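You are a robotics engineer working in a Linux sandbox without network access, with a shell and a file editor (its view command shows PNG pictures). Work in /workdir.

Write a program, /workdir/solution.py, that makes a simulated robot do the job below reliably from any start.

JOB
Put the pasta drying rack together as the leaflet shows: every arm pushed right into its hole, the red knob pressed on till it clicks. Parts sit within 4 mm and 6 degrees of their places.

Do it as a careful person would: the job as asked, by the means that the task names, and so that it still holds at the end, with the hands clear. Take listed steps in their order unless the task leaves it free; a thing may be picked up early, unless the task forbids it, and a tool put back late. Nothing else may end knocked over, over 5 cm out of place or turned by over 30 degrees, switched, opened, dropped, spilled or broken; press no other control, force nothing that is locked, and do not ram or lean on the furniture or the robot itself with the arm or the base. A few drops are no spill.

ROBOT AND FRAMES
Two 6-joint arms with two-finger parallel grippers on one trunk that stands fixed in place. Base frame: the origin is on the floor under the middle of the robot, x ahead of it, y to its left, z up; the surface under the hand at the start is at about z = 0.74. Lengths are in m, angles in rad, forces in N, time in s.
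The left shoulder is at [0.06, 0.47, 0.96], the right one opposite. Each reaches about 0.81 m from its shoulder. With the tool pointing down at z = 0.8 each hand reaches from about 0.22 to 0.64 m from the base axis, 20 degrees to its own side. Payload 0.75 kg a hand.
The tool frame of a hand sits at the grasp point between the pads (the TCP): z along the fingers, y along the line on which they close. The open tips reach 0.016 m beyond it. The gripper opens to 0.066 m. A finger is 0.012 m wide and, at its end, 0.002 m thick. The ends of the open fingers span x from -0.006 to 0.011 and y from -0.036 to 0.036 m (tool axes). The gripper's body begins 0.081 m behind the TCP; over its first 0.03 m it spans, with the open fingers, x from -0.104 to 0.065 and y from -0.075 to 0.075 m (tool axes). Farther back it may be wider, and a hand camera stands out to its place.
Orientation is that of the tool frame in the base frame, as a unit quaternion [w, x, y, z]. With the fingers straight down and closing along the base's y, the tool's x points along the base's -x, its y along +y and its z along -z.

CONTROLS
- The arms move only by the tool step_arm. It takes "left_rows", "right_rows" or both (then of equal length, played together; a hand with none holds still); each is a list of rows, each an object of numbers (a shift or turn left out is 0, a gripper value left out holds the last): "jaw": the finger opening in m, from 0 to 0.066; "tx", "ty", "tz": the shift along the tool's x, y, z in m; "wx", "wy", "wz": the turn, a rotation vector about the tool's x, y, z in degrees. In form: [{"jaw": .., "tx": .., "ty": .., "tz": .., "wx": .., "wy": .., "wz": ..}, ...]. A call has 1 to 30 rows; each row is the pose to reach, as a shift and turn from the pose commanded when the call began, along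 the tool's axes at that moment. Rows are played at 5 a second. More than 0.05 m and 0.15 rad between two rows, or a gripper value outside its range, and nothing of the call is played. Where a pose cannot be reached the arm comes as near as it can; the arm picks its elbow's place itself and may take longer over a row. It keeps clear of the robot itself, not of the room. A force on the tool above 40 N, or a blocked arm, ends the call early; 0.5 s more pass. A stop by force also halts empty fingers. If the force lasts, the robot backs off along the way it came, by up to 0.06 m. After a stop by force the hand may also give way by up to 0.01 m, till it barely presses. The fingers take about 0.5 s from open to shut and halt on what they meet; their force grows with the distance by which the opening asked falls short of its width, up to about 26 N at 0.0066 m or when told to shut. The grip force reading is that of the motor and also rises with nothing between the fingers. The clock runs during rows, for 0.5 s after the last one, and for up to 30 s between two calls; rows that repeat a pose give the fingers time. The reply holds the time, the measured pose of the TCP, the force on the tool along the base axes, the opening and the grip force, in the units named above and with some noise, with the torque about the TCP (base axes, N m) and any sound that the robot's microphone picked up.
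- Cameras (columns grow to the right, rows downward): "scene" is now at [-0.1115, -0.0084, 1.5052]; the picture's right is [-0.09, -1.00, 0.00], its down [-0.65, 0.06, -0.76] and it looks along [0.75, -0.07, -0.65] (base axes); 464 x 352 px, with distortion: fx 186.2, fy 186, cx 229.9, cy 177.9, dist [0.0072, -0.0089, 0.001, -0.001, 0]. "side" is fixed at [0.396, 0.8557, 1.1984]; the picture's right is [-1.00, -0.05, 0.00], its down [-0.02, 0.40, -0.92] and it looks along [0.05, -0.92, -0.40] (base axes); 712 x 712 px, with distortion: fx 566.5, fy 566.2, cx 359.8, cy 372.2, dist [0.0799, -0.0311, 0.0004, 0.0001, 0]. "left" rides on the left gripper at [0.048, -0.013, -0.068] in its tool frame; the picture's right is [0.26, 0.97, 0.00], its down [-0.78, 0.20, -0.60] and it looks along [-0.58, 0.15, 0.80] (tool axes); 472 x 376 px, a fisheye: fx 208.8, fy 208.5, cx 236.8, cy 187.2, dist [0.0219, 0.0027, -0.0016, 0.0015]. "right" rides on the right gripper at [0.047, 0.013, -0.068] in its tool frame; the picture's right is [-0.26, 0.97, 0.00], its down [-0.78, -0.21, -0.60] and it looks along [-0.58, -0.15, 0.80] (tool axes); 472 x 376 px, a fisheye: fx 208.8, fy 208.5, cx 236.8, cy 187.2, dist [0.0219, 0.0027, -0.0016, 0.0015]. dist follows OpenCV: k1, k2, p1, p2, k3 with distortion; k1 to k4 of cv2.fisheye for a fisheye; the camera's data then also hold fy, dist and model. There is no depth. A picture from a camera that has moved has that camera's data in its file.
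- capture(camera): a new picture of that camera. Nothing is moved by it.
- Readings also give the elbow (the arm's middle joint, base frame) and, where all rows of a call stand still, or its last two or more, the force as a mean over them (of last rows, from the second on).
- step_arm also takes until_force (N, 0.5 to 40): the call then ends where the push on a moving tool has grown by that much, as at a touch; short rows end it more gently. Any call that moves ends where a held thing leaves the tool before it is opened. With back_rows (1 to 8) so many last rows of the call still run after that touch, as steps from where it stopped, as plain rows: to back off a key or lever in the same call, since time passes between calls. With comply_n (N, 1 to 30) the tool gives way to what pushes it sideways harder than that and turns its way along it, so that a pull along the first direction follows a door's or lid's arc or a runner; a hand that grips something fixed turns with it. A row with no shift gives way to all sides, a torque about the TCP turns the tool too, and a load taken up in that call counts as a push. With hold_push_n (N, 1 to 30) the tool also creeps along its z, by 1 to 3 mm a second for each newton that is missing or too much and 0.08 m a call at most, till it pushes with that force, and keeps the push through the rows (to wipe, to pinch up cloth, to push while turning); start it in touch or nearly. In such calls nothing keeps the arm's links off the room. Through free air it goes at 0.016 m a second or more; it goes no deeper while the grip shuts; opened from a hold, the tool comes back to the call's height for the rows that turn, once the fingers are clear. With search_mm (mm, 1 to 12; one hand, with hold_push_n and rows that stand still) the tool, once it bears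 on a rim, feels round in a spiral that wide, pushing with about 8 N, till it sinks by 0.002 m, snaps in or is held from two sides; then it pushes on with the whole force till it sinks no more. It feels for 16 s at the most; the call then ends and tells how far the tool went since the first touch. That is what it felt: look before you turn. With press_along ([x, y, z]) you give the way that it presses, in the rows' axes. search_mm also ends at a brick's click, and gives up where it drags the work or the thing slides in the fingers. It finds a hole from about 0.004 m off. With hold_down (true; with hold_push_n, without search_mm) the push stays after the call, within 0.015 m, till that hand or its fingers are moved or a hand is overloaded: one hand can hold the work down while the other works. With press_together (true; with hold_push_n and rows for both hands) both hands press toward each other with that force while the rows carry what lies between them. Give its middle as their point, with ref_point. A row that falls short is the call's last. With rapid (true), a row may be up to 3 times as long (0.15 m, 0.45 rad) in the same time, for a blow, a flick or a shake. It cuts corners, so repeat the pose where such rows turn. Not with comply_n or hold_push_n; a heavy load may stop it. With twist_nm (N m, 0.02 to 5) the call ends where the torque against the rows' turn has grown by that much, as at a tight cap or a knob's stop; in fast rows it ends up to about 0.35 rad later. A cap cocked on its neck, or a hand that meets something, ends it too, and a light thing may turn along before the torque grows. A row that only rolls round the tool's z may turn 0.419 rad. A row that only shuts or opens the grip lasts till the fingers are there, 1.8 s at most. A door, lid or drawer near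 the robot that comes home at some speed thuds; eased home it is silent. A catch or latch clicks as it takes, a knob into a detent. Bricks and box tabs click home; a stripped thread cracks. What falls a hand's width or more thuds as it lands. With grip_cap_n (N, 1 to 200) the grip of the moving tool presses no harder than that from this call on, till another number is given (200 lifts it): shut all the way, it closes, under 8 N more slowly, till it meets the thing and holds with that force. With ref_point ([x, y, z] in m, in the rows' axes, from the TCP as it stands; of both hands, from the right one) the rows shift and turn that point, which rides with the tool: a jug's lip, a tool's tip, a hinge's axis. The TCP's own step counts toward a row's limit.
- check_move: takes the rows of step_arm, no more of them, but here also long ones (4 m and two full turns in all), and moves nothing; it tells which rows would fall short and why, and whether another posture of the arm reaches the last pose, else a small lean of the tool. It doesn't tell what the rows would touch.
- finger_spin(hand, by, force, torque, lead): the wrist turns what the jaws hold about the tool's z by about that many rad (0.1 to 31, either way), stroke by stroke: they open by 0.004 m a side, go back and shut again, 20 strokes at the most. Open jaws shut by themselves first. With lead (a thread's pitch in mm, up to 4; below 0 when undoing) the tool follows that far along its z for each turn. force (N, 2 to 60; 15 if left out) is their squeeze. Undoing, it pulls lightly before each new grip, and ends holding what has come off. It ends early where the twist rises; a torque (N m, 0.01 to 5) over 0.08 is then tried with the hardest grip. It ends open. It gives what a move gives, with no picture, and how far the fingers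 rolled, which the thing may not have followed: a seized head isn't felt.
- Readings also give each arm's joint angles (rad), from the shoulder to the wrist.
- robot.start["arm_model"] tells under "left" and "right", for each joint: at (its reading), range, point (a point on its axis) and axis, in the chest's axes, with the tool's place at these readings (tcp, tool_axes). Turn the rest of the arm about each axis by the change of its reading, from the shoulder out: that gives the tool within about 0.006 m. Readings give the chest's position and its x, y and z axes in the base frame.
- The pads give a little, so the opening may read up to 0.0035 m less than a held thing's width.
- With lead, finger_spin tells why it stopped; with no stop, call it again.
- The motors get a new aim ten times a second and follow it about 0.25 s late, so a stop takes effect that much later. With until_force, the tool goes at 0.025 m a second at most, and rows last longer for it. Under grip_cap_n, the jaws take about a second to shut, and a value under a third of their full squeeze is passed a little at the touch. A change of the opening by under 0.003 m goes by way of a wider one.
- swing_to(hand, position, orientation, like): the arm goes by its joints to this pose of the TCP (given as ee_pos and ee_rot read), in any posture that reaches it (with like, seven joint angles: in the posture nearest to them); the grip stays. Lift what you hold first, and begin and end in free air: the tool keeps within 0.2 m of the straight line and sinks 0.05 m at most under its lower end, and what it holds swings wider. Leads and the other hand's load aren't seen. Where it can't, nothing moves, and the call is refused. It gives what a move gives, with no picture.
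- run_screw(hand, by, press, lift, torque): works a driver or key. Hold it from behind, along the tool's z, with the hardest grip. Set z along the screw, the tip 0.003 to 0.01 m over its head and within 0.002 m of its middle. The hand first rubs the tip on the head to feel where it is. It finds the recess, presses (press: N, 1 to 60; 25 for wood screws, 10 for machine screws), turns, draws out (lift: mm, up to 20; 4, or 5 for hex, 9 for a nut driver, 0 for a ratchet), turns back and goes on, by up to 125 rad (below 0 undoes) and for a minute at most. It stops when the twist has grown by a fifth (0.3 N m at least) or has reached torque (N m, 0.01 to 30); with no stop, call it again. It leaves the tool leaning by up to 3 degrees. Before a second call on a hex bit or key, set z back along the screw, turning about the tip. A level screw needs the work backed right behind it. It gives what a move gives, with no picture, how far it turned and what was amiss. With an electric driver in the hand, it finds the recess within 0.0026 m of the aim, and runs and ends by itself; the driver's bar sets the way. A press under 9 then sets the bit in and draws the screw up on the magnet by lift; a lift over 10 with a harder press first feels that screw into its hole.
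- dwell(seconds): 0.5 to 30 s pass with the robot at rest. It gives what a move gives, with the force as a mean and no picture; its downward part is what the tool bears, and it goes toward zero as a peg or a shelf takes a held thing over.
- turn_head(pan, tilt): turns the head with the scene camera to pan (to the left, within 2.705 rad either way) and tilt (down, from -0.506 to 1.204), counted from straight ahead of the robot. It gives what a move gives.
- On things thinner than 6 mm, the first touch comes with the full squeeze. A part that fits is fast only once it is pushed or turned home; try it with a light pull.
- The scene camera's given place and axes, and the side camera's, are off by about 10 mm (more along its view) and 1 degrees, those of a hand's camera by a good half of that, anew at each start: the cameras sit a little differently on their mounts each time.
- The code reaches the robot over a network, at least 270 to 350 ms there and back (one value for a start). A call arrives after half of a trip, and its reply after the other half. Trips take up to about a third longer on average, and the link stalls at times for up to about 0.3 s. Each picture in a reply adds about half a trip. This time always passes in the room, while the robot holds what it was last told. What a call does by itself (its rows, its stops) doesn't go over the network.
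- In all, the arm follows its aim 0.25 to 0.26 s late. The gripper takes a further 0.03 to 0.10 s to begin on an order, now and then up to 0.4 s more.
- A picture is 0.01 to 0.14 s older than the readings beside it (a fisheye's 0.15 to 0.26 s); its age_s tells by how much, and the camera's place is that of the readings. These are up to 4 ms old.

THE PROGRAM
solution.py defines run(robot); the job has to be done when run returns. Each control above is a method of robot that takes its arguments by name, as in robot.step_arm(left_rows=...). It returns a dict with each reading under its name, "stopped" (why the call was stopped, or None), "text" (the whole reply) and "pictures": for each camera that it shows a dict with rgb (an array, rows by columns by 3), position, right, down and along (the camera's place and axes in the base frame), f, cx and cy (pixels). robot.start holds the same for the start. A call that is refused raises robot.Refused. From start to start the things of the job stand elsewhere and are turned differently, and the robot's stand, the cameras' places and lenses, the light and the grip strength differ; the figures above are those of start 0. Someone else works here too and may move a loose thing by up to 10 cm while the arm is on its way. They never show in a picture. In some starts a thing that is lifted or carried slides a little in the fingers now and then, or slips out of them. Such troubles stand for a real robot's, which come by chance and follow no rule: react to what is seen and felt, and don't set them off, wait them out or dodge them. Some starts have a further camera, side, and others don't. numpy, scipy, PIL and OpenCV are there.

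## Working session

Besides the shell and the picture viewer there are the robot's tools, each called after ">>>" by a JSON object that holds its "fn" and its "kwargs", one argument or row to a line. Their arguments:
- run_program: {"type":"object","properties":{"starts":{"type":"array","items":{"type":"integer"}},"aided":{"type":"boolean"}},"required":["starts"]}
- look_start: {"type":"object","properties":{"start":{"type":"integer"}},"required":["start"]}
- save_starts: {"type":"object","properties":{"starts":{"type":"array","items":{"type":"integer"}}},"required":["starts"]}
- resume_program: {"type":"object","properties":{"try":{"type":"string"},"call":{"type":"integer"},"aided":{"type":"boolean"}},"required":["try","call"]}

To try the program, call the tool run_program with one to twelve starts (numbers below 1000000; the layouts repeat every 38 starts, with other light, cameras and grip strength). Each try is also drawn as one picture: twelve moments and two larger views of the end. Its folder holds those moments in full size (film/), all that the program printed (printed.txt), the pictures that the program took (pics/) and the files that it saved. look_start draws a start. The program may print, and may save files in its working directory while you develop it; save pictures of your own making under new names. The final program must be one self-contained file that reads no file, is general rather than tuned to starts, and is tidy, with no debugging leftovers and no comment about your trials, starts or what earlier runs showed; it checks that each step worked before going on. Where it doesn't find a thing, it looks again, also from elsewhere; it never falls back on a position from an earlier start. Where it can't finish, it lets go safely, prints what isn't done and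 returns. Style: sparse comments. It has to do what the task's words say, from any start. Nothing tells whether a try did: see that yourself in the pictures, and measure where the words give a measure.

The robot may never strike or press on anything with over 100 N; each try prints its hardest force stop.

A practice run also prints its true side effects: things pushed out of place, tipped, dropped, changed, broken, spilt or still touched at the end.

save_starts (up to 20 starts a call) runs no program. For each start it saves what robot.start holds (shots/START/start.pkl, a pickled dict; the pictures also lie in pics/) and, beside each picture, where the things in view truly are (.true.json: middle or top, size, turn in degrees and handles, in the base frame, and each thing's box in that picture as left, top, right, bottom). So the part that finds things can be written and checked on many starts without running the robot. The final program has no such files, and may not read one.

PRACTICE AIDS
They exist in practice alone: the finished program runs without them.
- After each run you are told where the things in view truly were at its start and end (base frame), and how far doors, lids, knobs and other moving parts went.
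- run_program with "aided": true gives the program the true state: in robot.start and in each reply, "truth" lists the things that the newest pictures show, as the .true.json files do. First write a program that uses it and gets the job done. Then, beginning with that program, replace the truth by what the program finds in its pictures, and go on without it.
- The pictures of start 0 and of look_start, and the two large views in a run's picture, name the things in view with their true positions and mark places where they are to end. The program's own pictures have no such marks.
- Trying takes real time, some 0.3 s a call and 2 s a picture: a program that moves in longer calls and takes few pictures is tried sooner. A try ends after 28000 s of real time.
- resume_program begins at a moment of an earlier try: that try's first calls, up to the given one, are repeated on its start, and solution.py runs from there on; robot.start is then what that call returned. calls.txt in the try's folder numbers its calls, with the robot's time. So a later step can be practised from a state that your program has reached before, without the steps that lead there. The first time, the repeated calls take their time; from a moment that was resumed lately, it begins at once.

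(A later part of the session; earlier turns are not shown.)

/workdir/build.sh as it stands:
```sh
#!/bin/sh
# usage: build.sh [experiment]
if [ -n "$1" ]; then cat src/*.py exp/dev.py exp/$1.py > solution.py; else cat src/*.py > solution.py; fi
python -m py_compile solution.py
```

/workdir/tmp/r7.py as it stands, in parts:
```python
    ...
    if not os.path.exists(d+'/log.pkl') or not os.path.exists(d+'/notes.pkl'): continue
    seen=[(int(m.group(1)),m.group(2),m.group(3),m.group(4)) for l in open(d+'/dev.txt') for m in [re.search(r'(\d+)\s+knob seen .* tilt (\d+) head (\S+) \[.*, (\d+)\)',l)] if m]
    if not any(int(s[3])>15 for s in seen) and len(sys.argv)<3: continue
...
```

View /workdir/tmp/b.png

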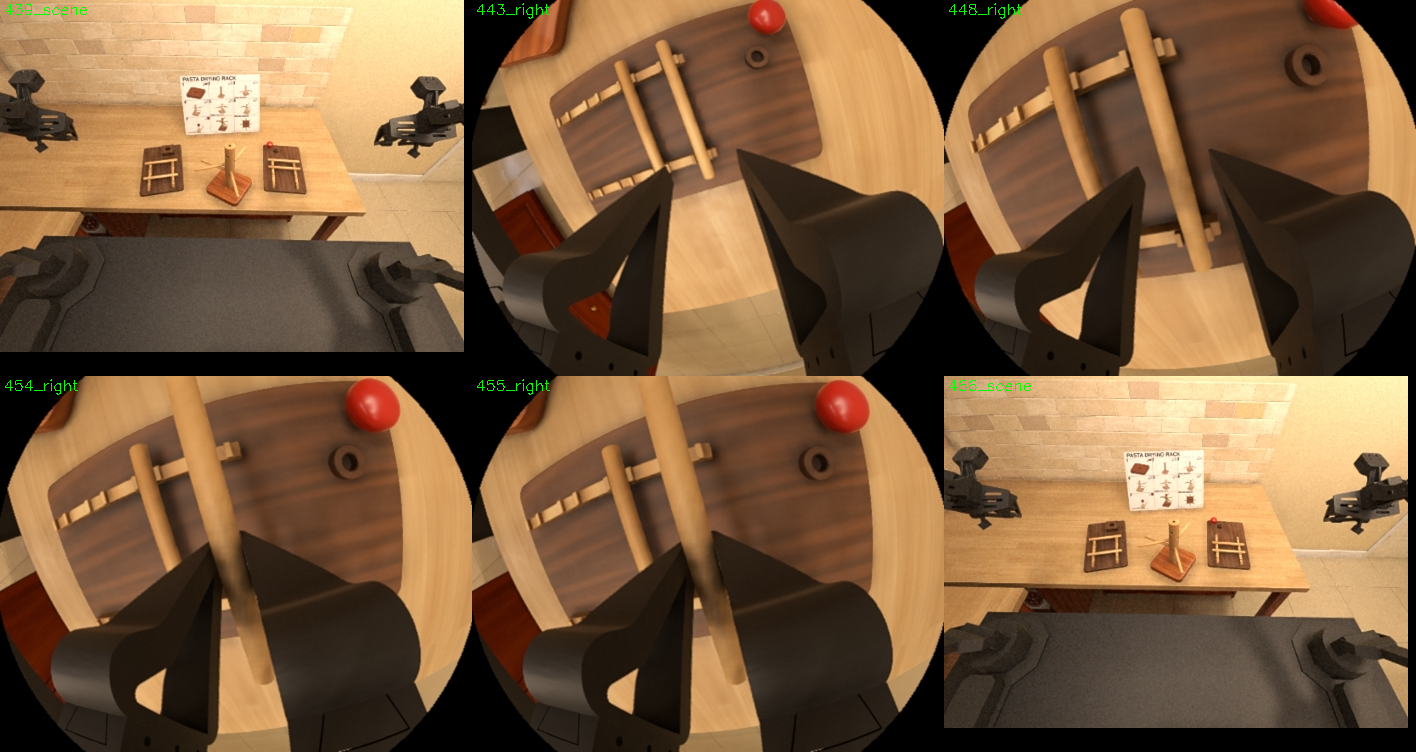

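View /workdir/tmp/c.png

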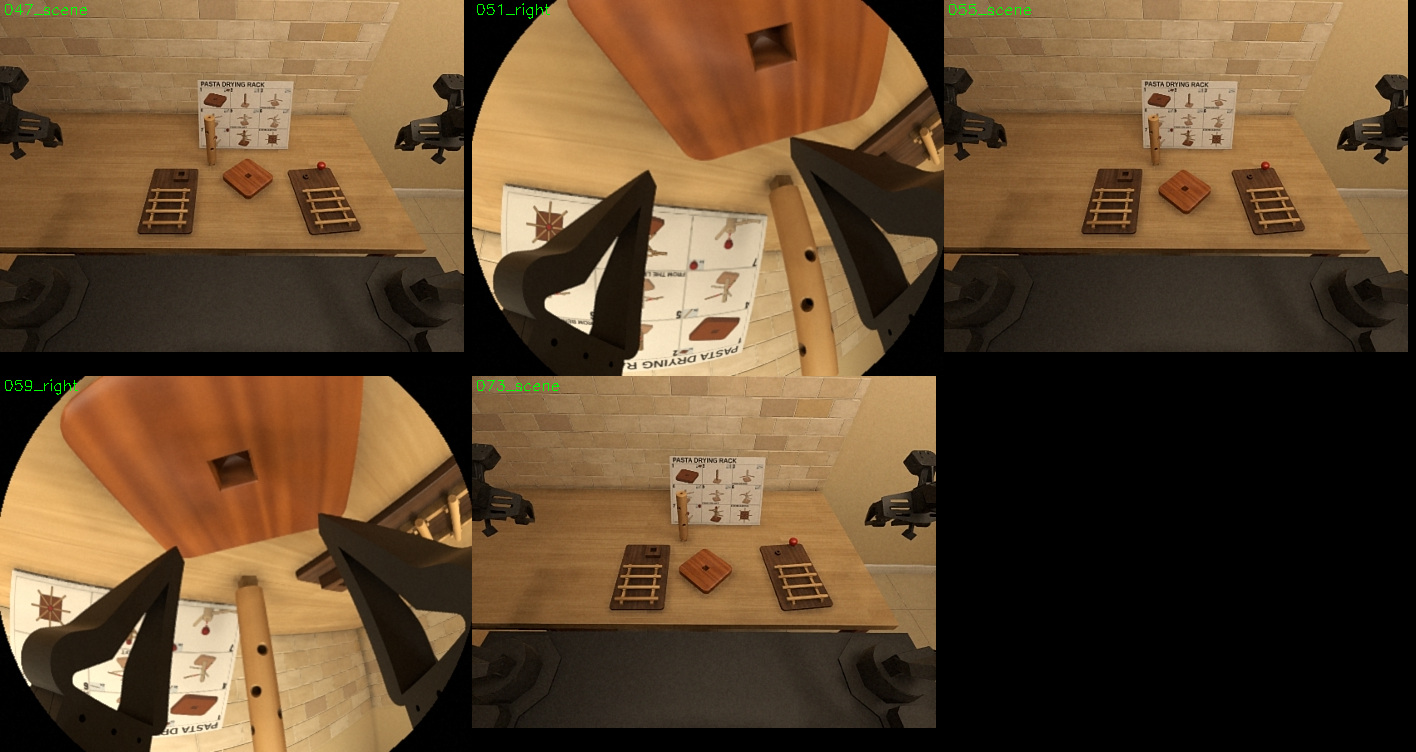

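```bash
cd /workdir && cat src/f_joint.py && ./build.sh full
```

```text
# ---------------------------------------------------------------- fitting one part into another

@dataclass(eq=False)
class Part:
    name: str
    shape: object
    loose_shape: object  # where it lies ready
    lead_shape: object  # what shows of it from the side while it is held
    sunk_shape: object  # and once it is in its hole
    balls: np.ndarray
    width: float
    jaw: float
    tip: np.ndarray  # the end that goes in first, with z pointing the way in
    depth: float
    slant: float  # how far askew it may enter
    slip: tuple  # how far it may shift and turn in the fingers, its axis being z and the jaws' line y


DOWN = turn(X * np.pi)
POST = Part("post", post_shape, post_shape, post_shape, partial(post_shape, tenon=False),
            balls=rod(Z * 0.02, Z * 0.228, 0.021), width=2 * POST_R, jaw=OPEN, tip=DOWN,
            depth=TENON_LENGTH, slant=1.8 * DEG, slip=([0.008, 0.001, 0.016], [0.02, 0.12, 0.04]))
DOWEL = Part("arm", dowel_shape, partial(dowel_shape, bright=-1), held_dowel_shape,
             partial(dowel_shape, span=(-DOWEL_HALF, 0.043)),
             balls=rod(-Z * 0.069, Z * 0.069, 0.0065), width=2 * DOWEL_R, jaw=0.042, tip=frame(Z * DOWEL_HALF),
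             depth=HOLE_DEPTH, slant=1.4 * DEG, slip=([0.002, 0.001, 0.01], [0.02, 0.05, 0.01]))
STRAY = replace(DOWEL, name="stray arm", loose_shape=dowel_shape, jaw=0.032)
KNOB = Part("knob", knob_shape, knob_shape, knob_shape, partial(knob_shape, peg=False),
            balls=np.array([[0, 0, 0, 0.0185], [0, 0, -0.022, 0.007]]), width=0.035, jaw=OPEN,
            tip=frame(Z * PEG_END) @ DOWN, depth=PEG_LENGTH, slant=2.5 * DEG,
            slip=([0.005, 0.001, 0.005], [0.15, 0.15, 0.01]))
DITHER = np.array([[0, 0], [0, 0], [1, 0], [-1, 0], [0, 1], [0, -1]]) * 0.0015


def locate(view, shape, T, cov, what, wide=False, others=()):
    """Fits the shape within cov of T; where that leaves doubt, also near the other poses, each with its cov."""
    fit = view.search(shape, T, cov) if wide else view.follow(shape, T, cov)
    for other in others:
        if fit.share < 0.72:
            other = view.search(shape, *other)
            fit = other if other.score > fit.score + 3 and other.share > fit.share + 0.16 else fit
    if fit.share < 0.45 + 0.015 * fit.surprise:
        raise Unseen(f"the {what} wasn't seen where it should be")
    return fit


def in_fingers(T, shift, angle):
    """Covariance of the pose T in the hand, in its own axes, for a part that shifts and turns between the pads."""
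    A = adjoint(inv(T) @ frame(PAD, between(Z, T[:3, 2])))
    return A @ spread(shift, angle) @ A.T


def swung(held, angle):
    return frame(PAD) @ turn(Y * angle) @ frame(-PAD) @ held


def felt(arm, wide=True):
    """Looks how the held part sits in the fingers, where it may have slid or swung."""
    view = arm.look()
    guess, cov = view.tool @ arm.held, in_fingers(arm.held, *arm.part.slip)
    swings = [swung(arm.held, angle) for angle in (0, 0.5, -0.4, 1, 1.5, 2)]
    others = [(view.tool @ T, in_fingers(T, *arm.part.slip) + in_fingers(T, [0.006, 0, 0.006], Y * 0.25))
              for T in swings]
    fit = locate(view, arm.part.shape, guess, cov if wide else cov / 3, "held " + arm.part.name, wide, others)
    arm.held = inv(view.tool) @ (fit.pose if arm.part is POST else respun(fit.pose, guess))
    return view, fit


def awkward(part, G):
    """Whether the hand, so placed on the part, would be in the way at the hole."""
    if part is KNOB:
        return G[2, 2] > -0.47 or G[2, 0] > -0.3 or abs(G[2, 1]) > 0.22
    return part is STRAY or part is DOWEL and not 0.31 < G[2, 2] < 0.88


class Joint:
    """A held part on its way into a hole of the site, with the other hand looking on from the side."""

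    def __init__(self, arm, watcher, shape, site, seen, hole):
        self.arm, self.watcher, self.part = arm, watcher, arm.part
        self.shape, self.seen, self.last, self.hole = shape, seen, seen, hole
        self.target, self.tip, self.snaps = site @ hole, arm.held @ arm.part.tip, arm.rig.snaps

    def offset(self):
        """The tip's pose in the hole's frame, by the arm's readings."""
        return inv(self.target) @ self.arm.pose @ self.tip

    def compare(self, view, site, part):
        """The tip's pose in the hole's frame as one picture shows it, and its covariance."""
        tip = part.pose @ self.part.tip
        offset = inv(site.pose @ self.hole) @ tip
        A, B, ray = adjoint(inv(tip) @ site.pose), adjoint(inv(self.part.tip)), np.r_[view.eye(tip), 0, 0, 0]
        cov = A @ inv(site.info) @ A.T + B @ inv(part.info) @ B.T
        cov += np.outer(ray, ray) * (0.003 * norm(ray) / self.part.width) ** 2
        return offset if self.part is POST else respun(offset, np.eye(4)), cov + spread(0.0003, 0.004)

    def covering(self, T):
        return [shell(placed(T, self.part.balls))] + list(finger_hulls(T @ inv(self.arm.held), self.arm.width))

    def side_view(self):
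        """The watcher's picture, the site in it, and where the readings put the part."""
        view = self.watcher.look()
        guess = self.seen @ self.hole @ self.offset() @ inv(self.part.tip)
        bare = view.without(self.covering(guess))
        shoved = [(self.last, spread(0.012, 0.05))]
        site = locate(bare, self.shape, self.last, spread(0.003, 0.025), "hole", others=shoved)
        self.last = site.pose
        return view, site, guess

    def own_view(self, view, part, offset, cov):
        guess, A = part.pose @ self.part.tip @ inv(offset) @ inv(self.hole), adjoint(self.hole)
        view, swing = view.without(self.covering(part.pose)[:1]), in_fingers(self.arm.held @ self.part.tip, 0, Y * 0.05)
        try:
            site = locate(view, self.shape, guess, A @ (cov + swing + spread(0.002, 0.02)) @ A.T, "hole")
        except Unseen:
            return []
        offset, cov = self.compare(view, site, part)
        return [(offset, cov + swing)]

    def check_spiral(self, view, T):
        """The holes repeat along their spiral; only the tenon tells which turn of it the post's fit is on."""
        scores = {i: view.refine(post_shape, T @ SPIRAL[i], spread(0.002, 0.02)).score for i in range(-3, 4)}
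        best = max(scores, key=lambda i: scores[i] + 3 * (i == 0))
        if best:
            self.arm.held, self.arm.origin = self.arm.held @ SPIRAL[best], self.arm.origin @ SPIRAL[best]
            raise Trouble("the post faces another way than it seemed to")

    def note_swing(self, own_view, seen):
        """Only the watcher can tell how a dowel has swung between the pads; its own hand then tells how it has slid."""
        arm = self.arm
        swing = rotvec(between(arm.held[:3, 2], arm.pose[:3, :3].T @ seen[:3, 2]))[1]
        arm.held = swung(arm.held, swing)
        if abs(swing) > 0.1:
            T, cov = own_view.tool @ arm.held, in_fingers(arm.held, [0.003, 0.002, 0.015], [0.06, 0.01, 0.01])
            arm.held = inv(own_view.tool) @ respun(own_view.search(dowel_shape, T, cov).pose, T)

    def measure(self, wide=False):
        """Corrects the tip's place from both hands' pictures; tells whether all that should show it did."""
        arm, before = self.arm, self.arm.held
        own = felt(arm, wide) if wide or self.part is not POST else None
        if self.part is DOWEL and awkward(DOWEL, inv(arm.held)):
            raise Stuck("the arm has swung in the fingers")
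        if wide or self.part is KNOB:
            self.tip = arm.held @ inv(before) @ self.tip
        view, site, guess = self.side_view()
        cov = spread(*((0.008, 0.04) if wide else (0.003, 0.025)), self.part.tip[:3, 3])
        cov += in_fingers(arm.held, 0, Y * (0.1 if wide else 0.02))
        view = view if wide else view.without(self.covering(guess)[1:])
        part = locate(view, self.part.lead_shape, guess, cov, self.part.name, wide)
        if wide and self.part is POST:
            self.check_spiral(view, part.pose)
        estimates = [self.compare(view, site, part)]
        if self.part is not POST:
            estimates += self.own_view(*own, *estimates[0])
        self.seen, self.tip = site.pose, inv(arm.pose) @ self.target @ fuse(estimates)
        if self.part is DOWEL:
            self.note_swing(own[0], part.pose)
        return len(estimates) > 1 or self.part is POST

    def progress(self):
        """Where the tip is in the hole's frame, and how far the hole has given way."""
        view, site, T = self.side_view()
        if self.part is not DOWEL:
            cov = spread(0.003, 0.025, self.part.tip[:3, 3])
            T = locate(view.without(self.covering(T)[1:]), self.part.sunk_shape, T, cov, self.part.name).pose
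        hole = site.pose @ self.hole
        return (inv(hole) @ T @ self.part.tip)[:3, 3], (inv(self.seen @ self.hole) @ hole)[2, 3]

    def stand_off(self, distance):
        """Brings the tip before the hole, coming from behind so that no joint has slack on the way in."""
        self.arm.slide(*[self.target @ frame(-Z * d) @ inv(self.tip) for d in (distance + 0.007, distance)])

    def creep(self, aside, advance):
        x = self.offset()[:3, 3]
        self.arm.nudge(self.target[:3, :3] @ np.r_[0.8 * (aside - x[:2]) * (x[2] < -0.001), advance])

    def push(self, distance):
        n = int(abs(distance) / 0.004) + 1
        self.arm.nudge(*np.outer(np.arange(1, n + 1) / n, self.target[:3, 2] * distance))

    def back_off(self, distance):
        if self.offset()[2, 3] > -distance:
            self.push(-distance - self.offset()[2, 3])

    def align(self):
        for k in range(6):
            self.stand_off(0.013)
            sure = self.measure()
            x = gap(frame(-Z * 0.013), self.offset())
            if norm(x[:3]) < 0.005 and norm(x[3:]) < self.part.slant * (1 + k / 4) and (sure or k > 2):
                return
        raise Trouble(f"the {self.part.name} wouldn't line up")

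    def try_hole(self, aside):
        self.align()
        for _ in range(7):
            x = self.offset()[:3, 3]
            if x[2] > -0.005 and norm(x[:2] - aside) < 0.0007:
                break
            self.creep(aside, np.clip(0.6 * (-0.003 - x[2]), -0.003, 0.004))
        for _ in range(3):
            self.creep(aside, min(0.004, self.part.depth - 0.003 - self.offset()[2, 3]))
        tip = self.progress()[0]
        if 0.0025 < tip[2] <= 0.006:
            self.push(0.005)
            tip = self.progress()[0]
        return tip[2] if norm(tip[:2]) < 0.007 else 0

    def enter(self):
        """Gets the tip a little way into the hole, and tells how far."""
        try:
            self.measure(wide=True)
            for aside in DITHER * (1 + self.arm.rig.tries % 2):
                depth = self.try_hole(aside)
                if depth > 0.006:
                    return depth
                self.back_off(0.008)
            raise Trouble(f"the {self.part.name} wouldn't go in")
        except Trouble:
            self.back_off(0.03)
            raise

    def drive(self, depth):
        """Pushes the post on until it bottoms, and tells whether it is right in."""
        with suppress(Trouble):
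            self.push(TENON_LENGTH - depth + 0.002)
            for _ in range(6):
                before, depth = depth, self.progress()[0][2]
                if depth > TENON_LENGTH - 0.002 or depth < before + 0.0005:
                    break
                self.push(0.004)
        return depth > TENON_LENGTH - 0.004

    def stroke(self, depth):
        """Sends a dowel home with fingers that slide along it: held fast, it would wedge in the loose post."""
        self.arm.grip(0, 1)
        with suppress(Trouble):
            for _ in range(4):
                self.push(max(HOLE_DEPTH + 0.005 - depth, 0.006))
                (_, _, depth), give = self.progress()
                if depth > HOLE_DEPTH + 0.005 or give > 0.012 and depth > 0.015:
                    break

    def press(self):
        """Presses the knob on. It is fast if it clicks, or else if the post comes along at a light pull."""
        arm, rig = self.arm, self.arm.rig
        for force in (4, 8, 14, 22):
            if rig.snaps == self.snaps:
                rig.call("step_arm", **{arm.side + "_rows": [{}] * 10}, hold_push_n=force,
                         press_along=(-arm.pose[2, :3]).tolist())
        arm.resync()
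        if rig.snaps > self.snaps:
            return True
        self.push(-0.011)
        (_, _, depth), give = self.progress()
        fast = depth > PEG_LENGTH - 0.004 and give < -0.003
        self.push(0.001 - give if fast else -0.02)
        return fast
```

>>> {"fn": "run_program", "kwargs": {
  "starts": [1149,1150,1151,1152,1153,1154,1155,1156,1157,1158,1159,1160],
  "aided": true
}}

```text
start 1149: the program ran to its end; ended at 1128 s after 717 calls; force stops 0; side effects: none; picture: runs/081_start1149/film.png
truly, at the start (base frame, m): rack foot middle [0.558, 0.087, 0.753], turned 136.0 degrees; rack post middle [0.444, 0.302, 0.862], turned -50.0 degrees; drying arm middle [0.349, 0.43, 0.77], turned -90.0 degrees; drying arm middle [0.363, -0.166, 0.77], turned -92.0 degrees; drying arm middle [0.397, 0.43, 0.77], turned -90.0 degrees; drying arm middle [0.411, -0.167, 0.77], turned -92.0 degrees; drying arm middle [0.445, 0.43, 0.77], turned -90.0 degrees; drying arm middle [0.459, -0.169, 0.77], turned -92.0 degrees; drying arm middle [0.493, 0.43, 0.77], turned -90.0 degrees; drying arm middle [0.507, -0.17, 0.77], turned -92.0 degrees; top knob middle [0.636, -0.175, 0.773], turned -118.0 degrees; drying board middle [0.475, 0.43, 0.756], turned -90.0 degrees; drying board middle [0.487, -0.169, 0.754], turned -92.0 degrees
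truly, at the end (base frame, m): rack foot middle [0.448, 0.07, 0.753], turned 138.0 degrees; rack post middle [0.448, 0.07, 0.867], turned -133.0 degrees; drying arm middle [0.447, 0.137, 0.964], turned 91.0 degrees; drying arm middle [0.497, 0.027, 0.947], turned -41.0 degrees; drying arm middle [0.382, 0.068, 0.931], turned -178.0 degrees; drying arm middle [0.492, 0.12, 0.914], turned 49.0 degrees; drying arm middle [0.45, 0.004, 0.898], turned -88.0 degrees; drying arm middle [0.398, 0.114, 0.881], turned 139.0 degrees; drying arm middle [0.514, 0.072, 0.865], turned 1.0 degrees; drying arm middle [0.404, 0.02, 0.848], turned -131.0 degrees; top knob middle [0.448, 0.07, 1.0], turned -56.0 degrees; drying board middle [0.474, 0.43, 0.756], turned -90.0 degrees
The rack is put together.

start 1150: the program ran to its end; ended at 1266 s after 801 calls; force stops 0; side effects: none; picture: runs/081_start1150/film.png
truly, at the start (base frame, m): rack foot middle [0.38, -0.052, 0.753], turned 130.0 degrees; rack post middle [0.602, 0.087, 0.862], turned -59.0 degrees; drying arm middle [0.285, 0.266, 0.77], turned -93.0 degrees; drying arm middle [0.279, -0.284, 0.77], turned -101.0 degrees; drying arm middle [0.333, 0.263, 0.77], turned -93.0 degrees; drying arm middle [0.326, -0.294, 0.77], turned -101.0 degrees; drying arm middle [0.381, 0.26, 0.77], turned -93.0 degrees; drying arm middle [0.373, -0.303, 0.77], turned -101.0 degrees; drying arm middle [0.429, 0.258, 0.77], turned -93.0 degrees; drying arm middle [0.42, -0.312, 0.77], turned -101.0 degrees; top knob middle [0.517, -0.327, 0.773], turned -56.0 degrees; drying board middle [0.411, 0.259, 0.756], turned -93.0 degrees; drying board middle [0.401, -0.308, 0.754], turned -101.0 degrees
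truly, at the end (base frame, m): rack foot middle [0.455, 0.001, 0.753], turned 148.0 degrees; rack post middle [0.456, 0.001, 0.867], turned -122.0 degrees; drying arm middle [0.52, 0.016, 0.865], turned 13.0 degrees; drying arm middle [0.4, 0.037, 0.881], turned -33.0 degrees; drying arm middle [0.443, 0.066, 0.964], turned 101.0 degrees; drying arm middle [0.49, 0.058, 0.914], turned -121.0 degrees; drying arm middle [0.391, -0.013, 0.931], turned -168.0 degrees; drying arm middle [0.513, -0.033, 0.947], turned 150.0 degrees; drying arm middle [0.471, -0.063, 0.898], turned -76.0 degrees; drying arm middle [0.422, -0.056, 0.848], turned 59.0 degrees; top knob middle [0.456, 0.001, 1.0], turned -104.0 degrees; drying board middle [0.402, -0.308, 0.754], turned -101.0 degrees; drying board middle [0.409, 0.259, 0.756], turned -93.0 degrees
The rack is put together.

start 1151: the program ran to its end; ended at 1218 s after 775 calls; force stops 0; side effects: none; picture: runs/081_start1151/film.png
truly, at the start (base frame, m): rack foot middle [0.468, 0.079, 0.753], turned -148.0 degrees; rack post middle [0.631, 0.348, 0.874], turned -92.0 degrees; drying arm middle [0.354, 0.325, 0.77], turned -94.0 degrees; drying arm middle [0.335, -0.287, 0.77], turned -68.0 degrees; drying arm middle [0.402, 0.322, 0.77], turned -94.0 degrees; drying arm middle [0.38, -0.269, 0.77], turned -68.0 degrees; drying arm middle [0.45, 0.318, 0.77], turned -94.0 degrees; drying arm middle [0.424, -0.251, 0.77], turned -68.0 degrees; drying arm middle [0.498, 0.314, 0.77], turned -94.0 degrees; drying arm middle [0.468, -0.232, 0.77], turned -68.0 degrees; top knob middle [0.571, -0.167, 0.773], turned 67.0 degrees; drying board middle [0.45, -0.24, 0.754], turned -68.0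 degrees; drying board middle [0.48, 0.316, 0.756], turned -94.0 degrees
truly, at the end (base frame, m): rack foot middle [0.441, 0.004, 0.753], turned -118.0 degrees; rack post middle [0.441, 0.004, 0.867], turned -117.0 degrees; drying arm middle [0.504, 0.023, 0.865], turned 16.0 degrees; drying arm middle [0.471, 0.064, 0.914], turned -118.0 degrees; drying arm middle [0.377, -0.014, 0.931], turned -164.0 degrees; drying arm middle [0.5, -0.026, 0.947], turned 153.0 degrees; drying arm middle [0.421, 0.067, 0.964], turned 107.0 degrees; drying arm middle [0.382, 0.036, 0.881], turned -29.0 degrees; drying arm middle [0.463, -0.058, 0.898], turned 109.0 degrees; drying arm middle [0.41, -0.054, 0.848], turned -118.0 degrees; top knob middle [0.441, 0.004, 1.0], turned 41.0 degrees; drying board middle [0.477, 0.316, 0.756], turned -94.0 degrees; drying board middle [0.45, -0.24, 0.754], turned -68.0 degrees
The rack is put together.

start 1152: the program ran to its end; ended at 1140 s after 691 calls; force stops 0; side effects: none; picture: runs/081_start1152/film.png
truly, at the start (base frame, m): rack foot middle [0.521, -0.049, 0.753], turned -148.0 degrees; rack post middle [0.321, 0.152, 0.862], turned -175.0 degrees; drying arm middle [0.299, 0.28, 0.77], turned -90.0 degrees; drying arm middle [0.301, -0.32, 0.77], turned -90.0 degrees; drying arm middle [0.347, 0.28, 0.77], turned -90.0 degrees; drying arm middle [0.349, -0.32, 0.77], turned -90.0 degrees; drying arm middle [0.395, 0.28, 0.77], turned -90.0 degrees; drying arm middle [0.397, -0.32, 0.77], turned -90.0 degrees; drying arm middle [0.443, 0.28, 0.77], turned -90.0 degrees; drying arm middle [0.445, -0.32, 0.77], turned -90.0 degrees; top knob middle [0.51, -0.308, 0.773], turned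 -61.0 degrees; drying board middle [0.425, 0.28, 0.756], turned -90.0 degrees; drying board middle [0.425, -0.32, 0.754], turned -90.0 degrees
truly, at the end (base frame, m): rack foot middle [0.461, -0.003, 0.753], turned 106.0 degrees; rack post middle [0.461, -0.003, 0.867], turned 16.0 degrees; drying arm middle [0.397, -0.022, 0.914], turned -163.0 degrees; drying arm middle [0.492, 0.056, 0.898], turned -117.0 degrees; drying arm middle [0.441, 0.06, 0.947], turned 108.0 degrees; drying arm middle [0.519, -0.035, 0.931], turned 151.0 degrees; drying arm middle [0.525, 0.014, 0.848], turned 15.0 degrees; drying arm middle [0.402, 0.028, 0.865], turned -28.0 degrees; drying arm middle [0.478, -0.067, 0.881], turned 105.0 degrees; drying arm middle [0.431, -0.062, 0.964], turned -117.0 degrees; top knob middle [0.461, -0.003, 1.0], turned -121.0 degrees; drying board middle [0.425, -0.32, 0.754], turned -90.0 degrees; drying board middle [0.425, 0.28, 0.756], turned -90.0 degrees
The rack is put together.

start 1153: the program ran to its end; ended at 1213 s after 774 calls; force stops 0; side effects: none; picture: runs/081_start1153/film.png
truly, at the start (base frame, m): rack foot middle [0.393, -0.024, 0.753], turned -31.0 degrees; rack post middle [0.665, 0.286, 0.862], turned 45.0 degrees; drying arm middle [0.325, 0.347, 0.77], turned -99.0 degrees; drying arm middle [0.334, -0.249, 0.77], turned -93.0 degrees; drying arm middle [0.372, 0.339, 0.77], turned -99.0 degrees; drying arm middle [0.381, -0.252, 0.77], turned -93.0 degrees; drying arm middle [0.42, 0.331, 0.77], turned -99.0 degrees; drying arm middle [0.429, -0.254, 0.77], turned -93.0 degrees; drying arm middle [0.467, 0.323, 0.77], turned -99.0 degrees; drying arm middle [0.477, -0.257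, 0.77], turned -93.0 degrees; top knob middle [0.579, -0.309, 0.773], turned 151.0 degrees; drying board middle [0.449, 0.326, 0.756], turned -99.0 degrees; drying board middle [0.457, -0.256, 0.754], turned -93.0 degrees
truly, at the end (base frame, m): rack foot middle [0.473, -0.01, 0.753], turned -75.0 degrees; rack post middle [0.473, -0.01, 0.867], turned 15.0 degrees; drying arm middle [0.537, 0.006, 0.848], turned 14.0 degrees; drying arm middle [0.415, 0.023, 0.865], turned -29.0 degrees; drying arm middle [0.488, -0.074, 0.881], turned -77.0 degrees; drying arm middle [0.531, -0.042, 0.931], turned 150.0 degrees; drying arm middle [0.457, 0.055, 0.947], turned 104.0 degrees; drying arm middle [0.506, 0.048, 0.898], turned -120.0 degrees; drying arm middle [0.409, -0.025, 0.914], turned -166.0 degrees; drying arm middle [0.44, -0.067, 0.964], turned -120.0 degrees; top knob middle [0.473, -0.01, 1.0], turned -119.0 degrees; drying board middle [0.449, 0.326, 0.756], turned -99.0 degrees; drying board middle [0.46, -0.256, 0.754], turned -93.0 degrees
The rack is put together.

start 1154: the program ran to its end; ended at 1088 s after 689 calls; force stops 0; side effects: none; picture: runs/081_start1154/film.png
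truly, at the start (base frame, m): rack foot middle [0.485, 0.095, 0.753], turned -169.0 degrees; rack post middle [0.626, 0.096, 0.862], turned -144.0 degrees; drying arm middle [0.364, 0.319, 0.77], turned -89.0 degrees; drying arm middle [0.369, -0.206, 0.77], turned -114.0 degrees; drying arm middle [0.412, 0.321, 0.77], turned -89.0 degrees; drying arm middle [0.413, -0.226, 0.77], turned -114.0 degrees; drying arm middle [0.46, 0.322, 0.77], turned -89.0 degrees; drying arm middle [0.456, -0.245, 0.77], turned -114.0 degrees; drying arm middle [0.508, 0.323, 0.77], turned -89.0 degrees; drying arm middle [0.5, -0.265, 0.77], turned -114.0 degrees; top knob middle [0.576, -0.239, 0.773], turned -103.0 degrees; drying board middle [0.49, 0.323, 0.756], turned -89.0 degrees; drying board middle [0.482, -0.257, 0.754], turned -114.0 degrees
truly, at the end (base frame, m): rack foot middle [0.467, 0.006, 0.753], turned 151.0 degrees; rack post middle [0.467, 0.006, 0.867], turned -119.0 degrees; drying arm middle [0.531, 0.023, 0.865], turned 16.0 degrees; drying arm middle [0.501, 0.063, 0.914], turned -121.0 degrees; drying arm middle [0.486, -0.058, 0.898], turned -74.0 degrees; drying arm middle [0.524, -0.028, 0.947], turned -31.0 degrees; drying arm middle [0.451, 0.07, 0.964], turned 104.0 degrees; drying arm middle [0.41, 0.04, 0.881], turned 149.0 degrees; drying arm middle [0.404, -0.014, 0.931], turned -163.0 degrees; drying arm middle [0.436, -0.053, 0.848], turned -118.0 degrees; top knob middle [0.467, 0.006, 1.0], turned -133.0 degrees; drying board middle [0.488, 0.323, 0.756], turned -88.0 degrees
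The rack is put together.

start 1155: the program ran to its end; ended at 1081 s after 704 calls; force stops 0; side effects: none; picture: runs/081_start1155/film.png
truly, at the start (base frame, m): rack foot middle [0.479, 0.022, 0.753], turned 157.0 degrees; rack post middle [0.612, 0.259, 0.862], turned 71.0 degrees; drying arm middle [0.282, 0.263, 0.77], turned -89.0 degrees; drying arm middle [0.283, -0.27, 0.77], turned -103.0 degrees; drying arm middle [0.33, 0.264, 0.77], turned -89.0 degrees; drying arm middle [0.33, -0.281, 0.77], turned -103.0 degrees; drying arm middle [0.378, 0.264, 0.77], turned -89.0 degrees; drying arm middle [0.377, -0.291, 0.77], turned -103.0 degrees; drying arm middle [0.426, 0.265, 0.77], turned -89.0 degrees; drying arm middle [0.424, -0.302, 0.77], turned -103.0 degrees; top knob middle [0.52, -0.386, 0.773], turned 158.0 degrees; drying board middle [0.408, 0.265, 0.756], turned -89.0 degrees; drying board middle [0.404, -0.297, 0.754], turned -103.0 degrees
truly, at the end (base frame, m): rack foot middle [0.457, -0.008, 0.753], turned 105.0 degrees; rack post middle [0.458, -0.008, 0.867], turned 15.0 degrees; drying arm middle [0.522, 0.01, 0.848], turned 16.0 degrees; drying arm middle [0.4, 0.026, 0.865], turned -30.0 degrees; drying arm middle [0.443, 0.056, 0.947], turned 103.0 degrees; drying arm middle [0.489, 0.05, 0.898], turned -118.0 degrees; drying arm middle [0.393, -0.023, 0.914], turned -167.0 degrees; drying arm middle [0.514, -0.042, 0.931], turned 149.0 degrees; drying arm middle [0.473, -0.073, 0.881], turned -77.0 degrees; drying arm middle [0.424, -0.065, 0.964], turned -120.0 degrees; top knob middle [0.458, -0.008, 1.0], turned -83.0 degrees; drying board middle [0.405, -0.297, 0.754], turned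 -103.0 degrees; drying board middle [0.407, 0.265, 0.756], turned -89.0 degrees
The rack is put together.

start 1156: the program ran to its end; ended at 1152 s after 756 calls; force stops 0; side effects: none; picture: runs/081_start1156/film.png
truly, at the start (base frame, m): rack foot middle [0.571, 0.067, 0.753], turned -16.0 degrees; rack post middle [0.365, 0.076, 0.862], turned -67.0 degrees; drying arm middle [0.352, 0.333, 0.77], turned -97.0 degrees; drying arm middle [0.337, -0.251, 0.77], turned -92.0 degrees; drying arm middle [0.4, 0.327, 0.77], turned -97.0 degrees; drying arm middle [0.385, -0.252, 0.77], turned -92.0 degrees; drying arm middle [0.447, 0.32, 0.77], turned -97.0 degrees; drying arm middle [0.433, -0.254, 0.77], turned -92.0 degrees; drying arm middle [0.495, 0.314, 0.77], turned -97.0 degrees; drying arm middle [0.481, -0.255, 0.77], turned -92.0 degrees; top knob middle [0.657, -0.296, 0.761], turned 121.0 degrees; drying board middle [0.477, 0.317, 0.756], turned -97.0 degrees; drying board middle [0.461, -0.254, 0.754], turned -92.0 degrees
truly, at the end (base frame, m): rack foot middle [0.448, -0.001, 0.753], turned -34.0 degrees; rack post middle [0.448, -0.001, 0.867], turned -124.0 degrees; drying arm middle [0.462, -0.066, 0.898], turned -78.0 degrees; drying arm middle [0.411, -0.056, 0.848], turned 56.0 degrees; drying arm middle [0.383, -0.013, 0.931], turned -170.0 degrees; drying arm middle [0.393, 0.036, 0.881], turned -33.0 degrees; drying arm middle [0.437, 0.065, 0.964], turned 99.0 degrees; drying arm middle [0.486, 0.054, 0.914], turned -125.0 degrees; drying arm middle [0.514, 0.01, 0.865], turned -170.0 degrees; drying arm middle [0.503, -0.038, 0.947], turned -34.0 degrees; top knob middle [0.448, -0.001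, 1.0], turned 131.0 degrees; drying board middle [0.477, 0.317, 0.756], turned -97.0 degrees; drying board middle [0.462, -0.254, 0.754], turned -92.0 degrees
The rack is put together.

start 1157: the program ran to its end; ended at 1147 s after 715 calls; force stops 0; side effects: none; picture: runs/081_start1157/film.png
truly, at the start (base frame, m): rack foot middle [0.488, 0.038, 0.753], turned 69.0 degrees; rack post middle [0.328, 0.193, 0.862], turned -165.0 degrees; drying arm middle [0.28, 0.336, 0.77], turned -82.0 degrees; drying arm middle [0.301, -0.208, 0.77], turned -92.0 degrees; drying arm middle [0.327, 0.343, 0.77], turned -82.0 degrees; drying arm middle [0.349, -0.209, 0.77], turned -92.0 degrees; drying arm middle [0.375, 0.35, 0.77], turned -82.0 degrees; drying arm middle [0.397, -0.211, 0.77], turned -92.0 degrees; drying arm middle [0.422, 0.357, 0.77], turned -82.0 degrees; drying arm middle [0.445, -0.212, 0.77], turned -92.0 degrees; top knob middle [0.53, -0.225, 0.773], turned -118.0 degrees; drying board middle [0.405, 0.354, 0.756], turned -82.0 degrees; drying board middle [0.425, -0.212, 0.754], turned -92.0 degrees
truly, at the end (base frame, m): rack foot middle [0.448, 0.017, 0.753], turned 49.0 degrees; rack post middle [0.447, 0.017, 0.867], turned -131.0 degrees; drying arm middle [0.514, 0.021, 0.865], turned 3.0 degrees; drying arm middle [0.405, -0.034, 0.848], turned 50.0 degrees; drying arm middle [0.381, 0.014, 0.931], turned -177.0 degrees; drying arm middle [0.396, 0.06, 0.881], turned -39.0 degrees; drying arm middle [0.444, 0.084, 0.964], turned 93.0 degrees; drying arm middle [0.498, -0.026, 0.947], turned -41.0 degrees; drying arm middle [0.451, -0.049, 0.898], turned -87.0 degrees; drying arm middle [0.492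, 0.067, 0.914], turned 48.0 degrees; top knob middle [0.447, 0.017, 1.0], turned -160.0 degrees; drying board middle [0.404, 0.354, 0.756], turned -82.0 degrees; drying board middle [0.425, -0.212, 0.754], turned -92.0 degrees
The rack is put together.

start 1158: the program ran to its end; ended at 1123 s after 718 calls; force stops 0; side effects: none; picture: runs/081_start1158/film.png
truly, at the start (base frame, m): rack foot middle [0.407, 0.098, 0.753], turned -53.0 degrees; rack post middle [0.301, 0.302, 0.862], turned 31.0 degrees; drying arm middle [0.349, 0.43, 0.77], turned -90.0 degrees; drying arm middle [0.357, -0.185, 0.77], turned -81.0 degrees; drying arm middle [0.397, 0.43, 0.77], turned -90.0 degrees; drying arm middle [0.404, -0.178, 0.77], turned -81.0 degrees; drying arm middle [0.445, 0.43, 0.77], turned -90.0 degrees; drying arm middle [0.452, -0.17, 0.77], turned -81.0 degrees; drying arm middle [0.493, 0.43, 0.77], turned -90.0 degrees; drying arm middle [0.499, -0.163, 0.77], turned -81.0 degrees; top knob middle [0.614, -0.176, 0.773], turned -35.0 degrees; drying board middle [0.475, 0.43, 0.756], turned -90.0 degrees; drying board middle [0.479, -0.166, 0.754], turned -81.0 degrees
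truly, at the end (base frame, m): rack foot middle [0.441, 0.054, 0.753], turned -168.0 degrees; rack post middle [0.44, 0.054, 0.867], turned 12.0 degrees; drying arm middle [0.454, -0.011, 0.881], turned 102.0 degrees; drying arm middle [0.384, 0.09, 0.865], turned -32.0 degrees; drying arm middle [0.428, 0.119, 0.947], turned 101.0 degrees; drying arm middle [0.403, 0.0, 0.964], turned -124.0 degrees; drying arm middle [0.375, 0.042, 0.914], turned -169.0 degrees; drying arm middle [0.496, 0.019, 0.931], turned -32.0 degrees; drying arm middle [0.505, 0.067, 0.848], turned 11.0 degrees; drying arm middle [0.475, 0.111, 0.898], turned 58.0 degrees; top knob middle [0.44, 0.054, 1.0], turned -24.0 degrees; drying board middle [0.474, 0.43, 0.756], turned -90.0 degrees
The rack is put together.

start 1159: the program ran to its end; ended at 1257 s after 779 calls; force stops 0; side effects: none; picture: runs/081_start1159/film.png
truly, at the start (base frame, m): rack foot middle [0.369, 0.049, 0.753], turned -135.0 degrees; rack post middle [0.612, 0.345, 0.862], turned -55.0 degrees; drying arm middle [0.292, 0.307, 0.77], turned -90.0 degrees; drying arm middle [0.299, -0.244, 0.77], turned -92.0 degrees; drying arm middle [0.34, 0.307, 0.77], turned -90.0 degrees; drying arm middle [0.347, -0.246, 0.77], turned -92.0 degrees; drying arm middle [0.388, 0.307, 0.77], turned -90.0 degrees; drying arm middle [0.395, -0.247, 0.77], turned -92.0 degrees; drying arm middle [0.436, 0.306, 0.77], turned -90.0 degrees; drying arm middle [0.443, -0.249, 0.77], turned -92.0 degrees; top knob middle [0.6, -0.281, 0.761], turned 13.0 degrees; drying board middle [0.419, 0.307, 0.756], turned -90.0 degrees; drying board middle [0.423, -0.249, 0.754], turned -92.0 degrees
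truly, at the end (base frame, m): rack foot middle [0.47, -0.012, 0.753], turned -119.0 degrees; rack post middle [0.47, -0.012, 0.867], turned -119.0 degrees; drying arm middle [0.49, -0.075, 0.898], turned -72.0 degrees; drying arm middle [0.412, 0.021, 0.881], turned -30.0 degrees; drying arm middle [0.407, -0.032, 0.931], turned -162.0 degrees; drying arm middle [0.501, 0.046, 0.914], turned 62.0 degrees; drying arm middle [0.534, 0.005, 0.865], turned 14.0 degrees; drying arm middle [0.439, -0.071, 0.848], turned 63.0 degrees; drying arm middle [0.453, 0.052, 0.964], turned 104.0 degrees; drying arm middle [0.529, -0.045, 0.947], turned -29.0 degrees; top knob middle [0.47, -0.012, 1.0], turned -3.0 degrees; drying board middle [0.419, 0.307, 0.756], turned -90.0 degrees; drying board middle [0.425, -0.248, 0.754], turned -92.0 degrees
The rack is put together.

start 1160: the program ran to its end; ended at 1097 s after 672 calls; force stops 0; side effects: none; picture: runs/081_start1160/film.png
truly, at the start (base frame, m): rack foot middle [0.411, -0.084, 0.753], turned -13.0 degrees; rack post middle [0.529, 0.305, 0.874], turned -81.0 degrees; drying arm middle [0.349, 0.185, 0.77], turned -76.0 degrees; drying arm middle [0.358, -0.339, 0.77], turned -97.0 degrees; drying arm middle [0.396, 0.196, 0.77], turned -76.0 degrees; drying arm middle [0.405, -0.345, 0.77], turned -97.0 degrees; drying arm middle [0.442, 0.208, 0.77], turned -76.0 degrees; drying arm middle [0.453, -0.351, 0.77], turned -97.0 degrees; drying arm middle [0.489, 0.22, 0.77], turned -76.0 degrees; drying arm middle [0.5, -0.357, 0.77], turned -97.0 degrees; top knob middle [0.631, -0.31, 0.773], turned -115.0 degrees; drying board middle [0.471, 0.215, 0.756], turned -76.0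 degrees; drying board middle [0.481, -0.354, 0.754], turned -97.0 degrees
truly, at the end (base frame, m): rack foot middle [0.468, -0.031, 0.753], turned -30.0 degrees; rack post middle [0.468, -0.031, 0.867], turned -120.0 degrees; drying arm middle [0.403, -0.048, 0.93], turned 15.0 degrees; drying arm middle [0.436, -0.089, 0.848], turned 61.0 degrees; drying arm middle [0.452, 0.034, 0.964], turned 104.0 degrees; drying arm middle [0.409, 0.001, 0.881], turned -28.0 degrees; drying arm middle [0.483, -0.095, 0.898], turned 104.0 degrees; drying arm middle [0.501, 0.028, 0.914], turned -119.0 degrees; drying arm middle [0.532, -0.014, 0.865], turned -165.0 degrees; drying arm middle [0.525, -0.065, 0.947], turned -30.0 degrees; top knob middle [0.468, -0.031, 1.0], turned -56.0 degrees; drying board middle [0.482, -0.354, 0.754], turned -97.0 degrees
The rack is put together.
```

```bash
cd /workdir && grep -E "TROUBLE|PUT BACK|MOVED|REFUSED|Traceback" runs/081_start*/dev.txt | sed 's/runs\/081_start//; s/\/dev.txt//' | cut -c1-230; for d in runs/081_start*; do grep "gauge 7" $d/dev.txt | tail -1 | cut -c1-140; done
```

```text
1149:  54 MOVED rack foot [0.558 0.087 0.753] [0.47  0.074 0.753] 0
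1149:  85 MOVED rack post [0.47  0.076 0.899] [0.47  0.075 0.879] 0
1150:  54 MOVED rack foot [ 0.38  -0.052  0.753] [ 0.446 -0.012  0.753] 0
1150:  93 MOVED rack post [ 0.446 -0.012  0.901] [ 0.447 -0.012  0.878] 1
1150: 768 TROUBLE Unseen("the knob wasn't seen where it should be") [('set_knob', 1956), ('press_knob', 1941), ('enter', 1245), ('try_hole', 1234), ('g', 2070), ('progress', 1196), ('locate', 2089), ('locate', 1074)]
1151:  50 MOVED rack foot [0.468 0.079 0.753] [0.456 0.004 0.753] 0
1151:  82 MOVED rack post [0.459 0.007 0.899] [0.455 0.005 0.877] 1
1151: 648 TROUBLE Stuck('the arm has swung in the fingers') [('set_dowel', 1931), ('insert_dowel', 1884), ('enter', 1245), ('try_hole', 1226), ('align', 1219), ('measure', 1173)]
1151: 658 PUT BACK
1152:  52 MOVED rack foot [ 0.521 -0.049  0.753] [0.465 0.001 0.753] 0
1152:  86 MOVED rack post [0.463 0.005 0.898] [0.465 0.001 0.877] 0
1153:  52 MOVED rack foot [ 0.393 -0.024  0.753] [ 0.465 -0.015  0.753] 0
1153:  90 MOVED rack post [ 0.465 -0.014  0.902] [ 0.465 -0.013  0.878] 1
1154:  50 MOVED rack foot [0.485 0.095 0.753] [0.446 0.012 0.753] 0
1154:  83 MOVED rack post [0.444 0.012 0.899] [0.446 0.012 0.876] 0
1156:  55 MOVED rack foot [0.571 0.067 0.753] [ 0.489 -0.012  0.753] 0
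1156: 551 TROUBLE Stuck('the arm sits badly in the fingers') [('set_dowel', 1931), ('insert_dowel', 1879)]
1156: 562 PUT BACK
1157:  58 MOVED rack foot [0.488 0.038 0.753] [0.464 0.004 0.753] 0
1158:  52 MOVED rack foot [0.407 0.098 0.753] [0.445 0.054 0.753] 0
1159:  53 MOVED rack foot [0.369 0.049 0.753] [0.454 0.006 0.753] 0
1159: 303 REFUSED swing_to it found no way there; nothing moved
1160:  51 MOVED rack foot [ 0.411 -0.084  0.753] [ 0.46  -0.026  0.753] 0
 652   gauge 7 28.6 {0: 28.4, 1: 29.0, 2: 28.4, 3: 29.0, 4: 28.4, 5: 29.0, 6: 29.1, 7: 29.0}
 731   gauge 7 27.8 {0: 28.7, 1: 29.2, 2: 28.0, 3: 29.3, 4: 29.4, 5: 27.9, 6: 29.3, 7: 28.3}
 727   gauge 7 29.8 {0: 29.2, 1: 28.5, 2: 28.8, 3: 29.2, 4: 28.8, 5: 28.5, 6: 28.8, 7: 28.9}
 641   gauge 7 28.8 {0: 29.0, 1: 28.4, 2: 28.8, 3: 29.2, 4: 28.2, 5: 28.8, 6: 28.9, 7: 28.4}
 718   gauge 7 27.9 {0: 29.0, 1: 28.8, 2: 29.3, 3: 29.1, 4: 29.0, 5: 28.8, 6: 29.0, 7: 29.1}
 641   gauge 7 27.9 {0: 28.4, 1: 28.8, 2: 28.6, 3: 28.2, 4: 28.6, 5: 28.9, 6: 28.1, 7: 29.0}
 654   gauge 7 28.5 {0: 28.5, 1: 28.6, 2: 28.1, 3: 28.8, 4: 29.3, 5: 28.6, 6: 28.3, 7: 29.1}
 705   gauge 7 27.1 {0: 28.7, 1: 28.1, 2: 28.7, 3: 28.5, 4: 29.0, 5: 28.9, 6: 28.7, 7: 28.2}
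 667   gauge 7 28.5 {0: 28.9, 1: 27.9, 2: 28.9, 3: 28.9, 4: 27.7, 5: 28.9, 6: 28.3, 7: 28.9}
 668   gauge 7 27.7 {0: 28.9, 1: 28.9, 2: 28.3, 3: 28.0, 4: 30.1, 5: 27.6, 6: 29.0, 7: 29.8}
 725   gauge 7 28.1 {0: 28.4, 1: 28.8, 2: 28.6, 3: 29.0, 4: 29.4, 5: 28.0, 6: 27.6, 7: 28.5}
 620   gauge 7 29.4 {0: 28.3, 1: 29.0, 2: 27.9, 3: 29.3, 4: 27.4, 5: 28.1, 6: 28.6, 7: 28.1}
```

```bash
cd /workdir && for d in runs/081_start*; do echo -n "$(grep -c -i 'heard.*snap' $d/dev.txt) "; done; echo; ./build.sh && cmp solution.py tmp/solution_080.py && python3 tools/lint.py; grep -n -E "open\(|pickle|truth|import " solution.py
```

```text
1 1 1 1 1 1 1 1 1 1 1 1 
unused def run
2:import copy
3:import itertools
4:from contextlib import suppress
5:from dataclasses import dataclass, replace
6:from functools import cached_property, partial
8:import cv2
9:import numpy as np
10:from numpy.linalg import inv, norm
11:from scipy.optimize import least_squares
12:from scipy.sparse.csgraph import dijkstra
13:from scipy.spatial.transform import Rotation
```

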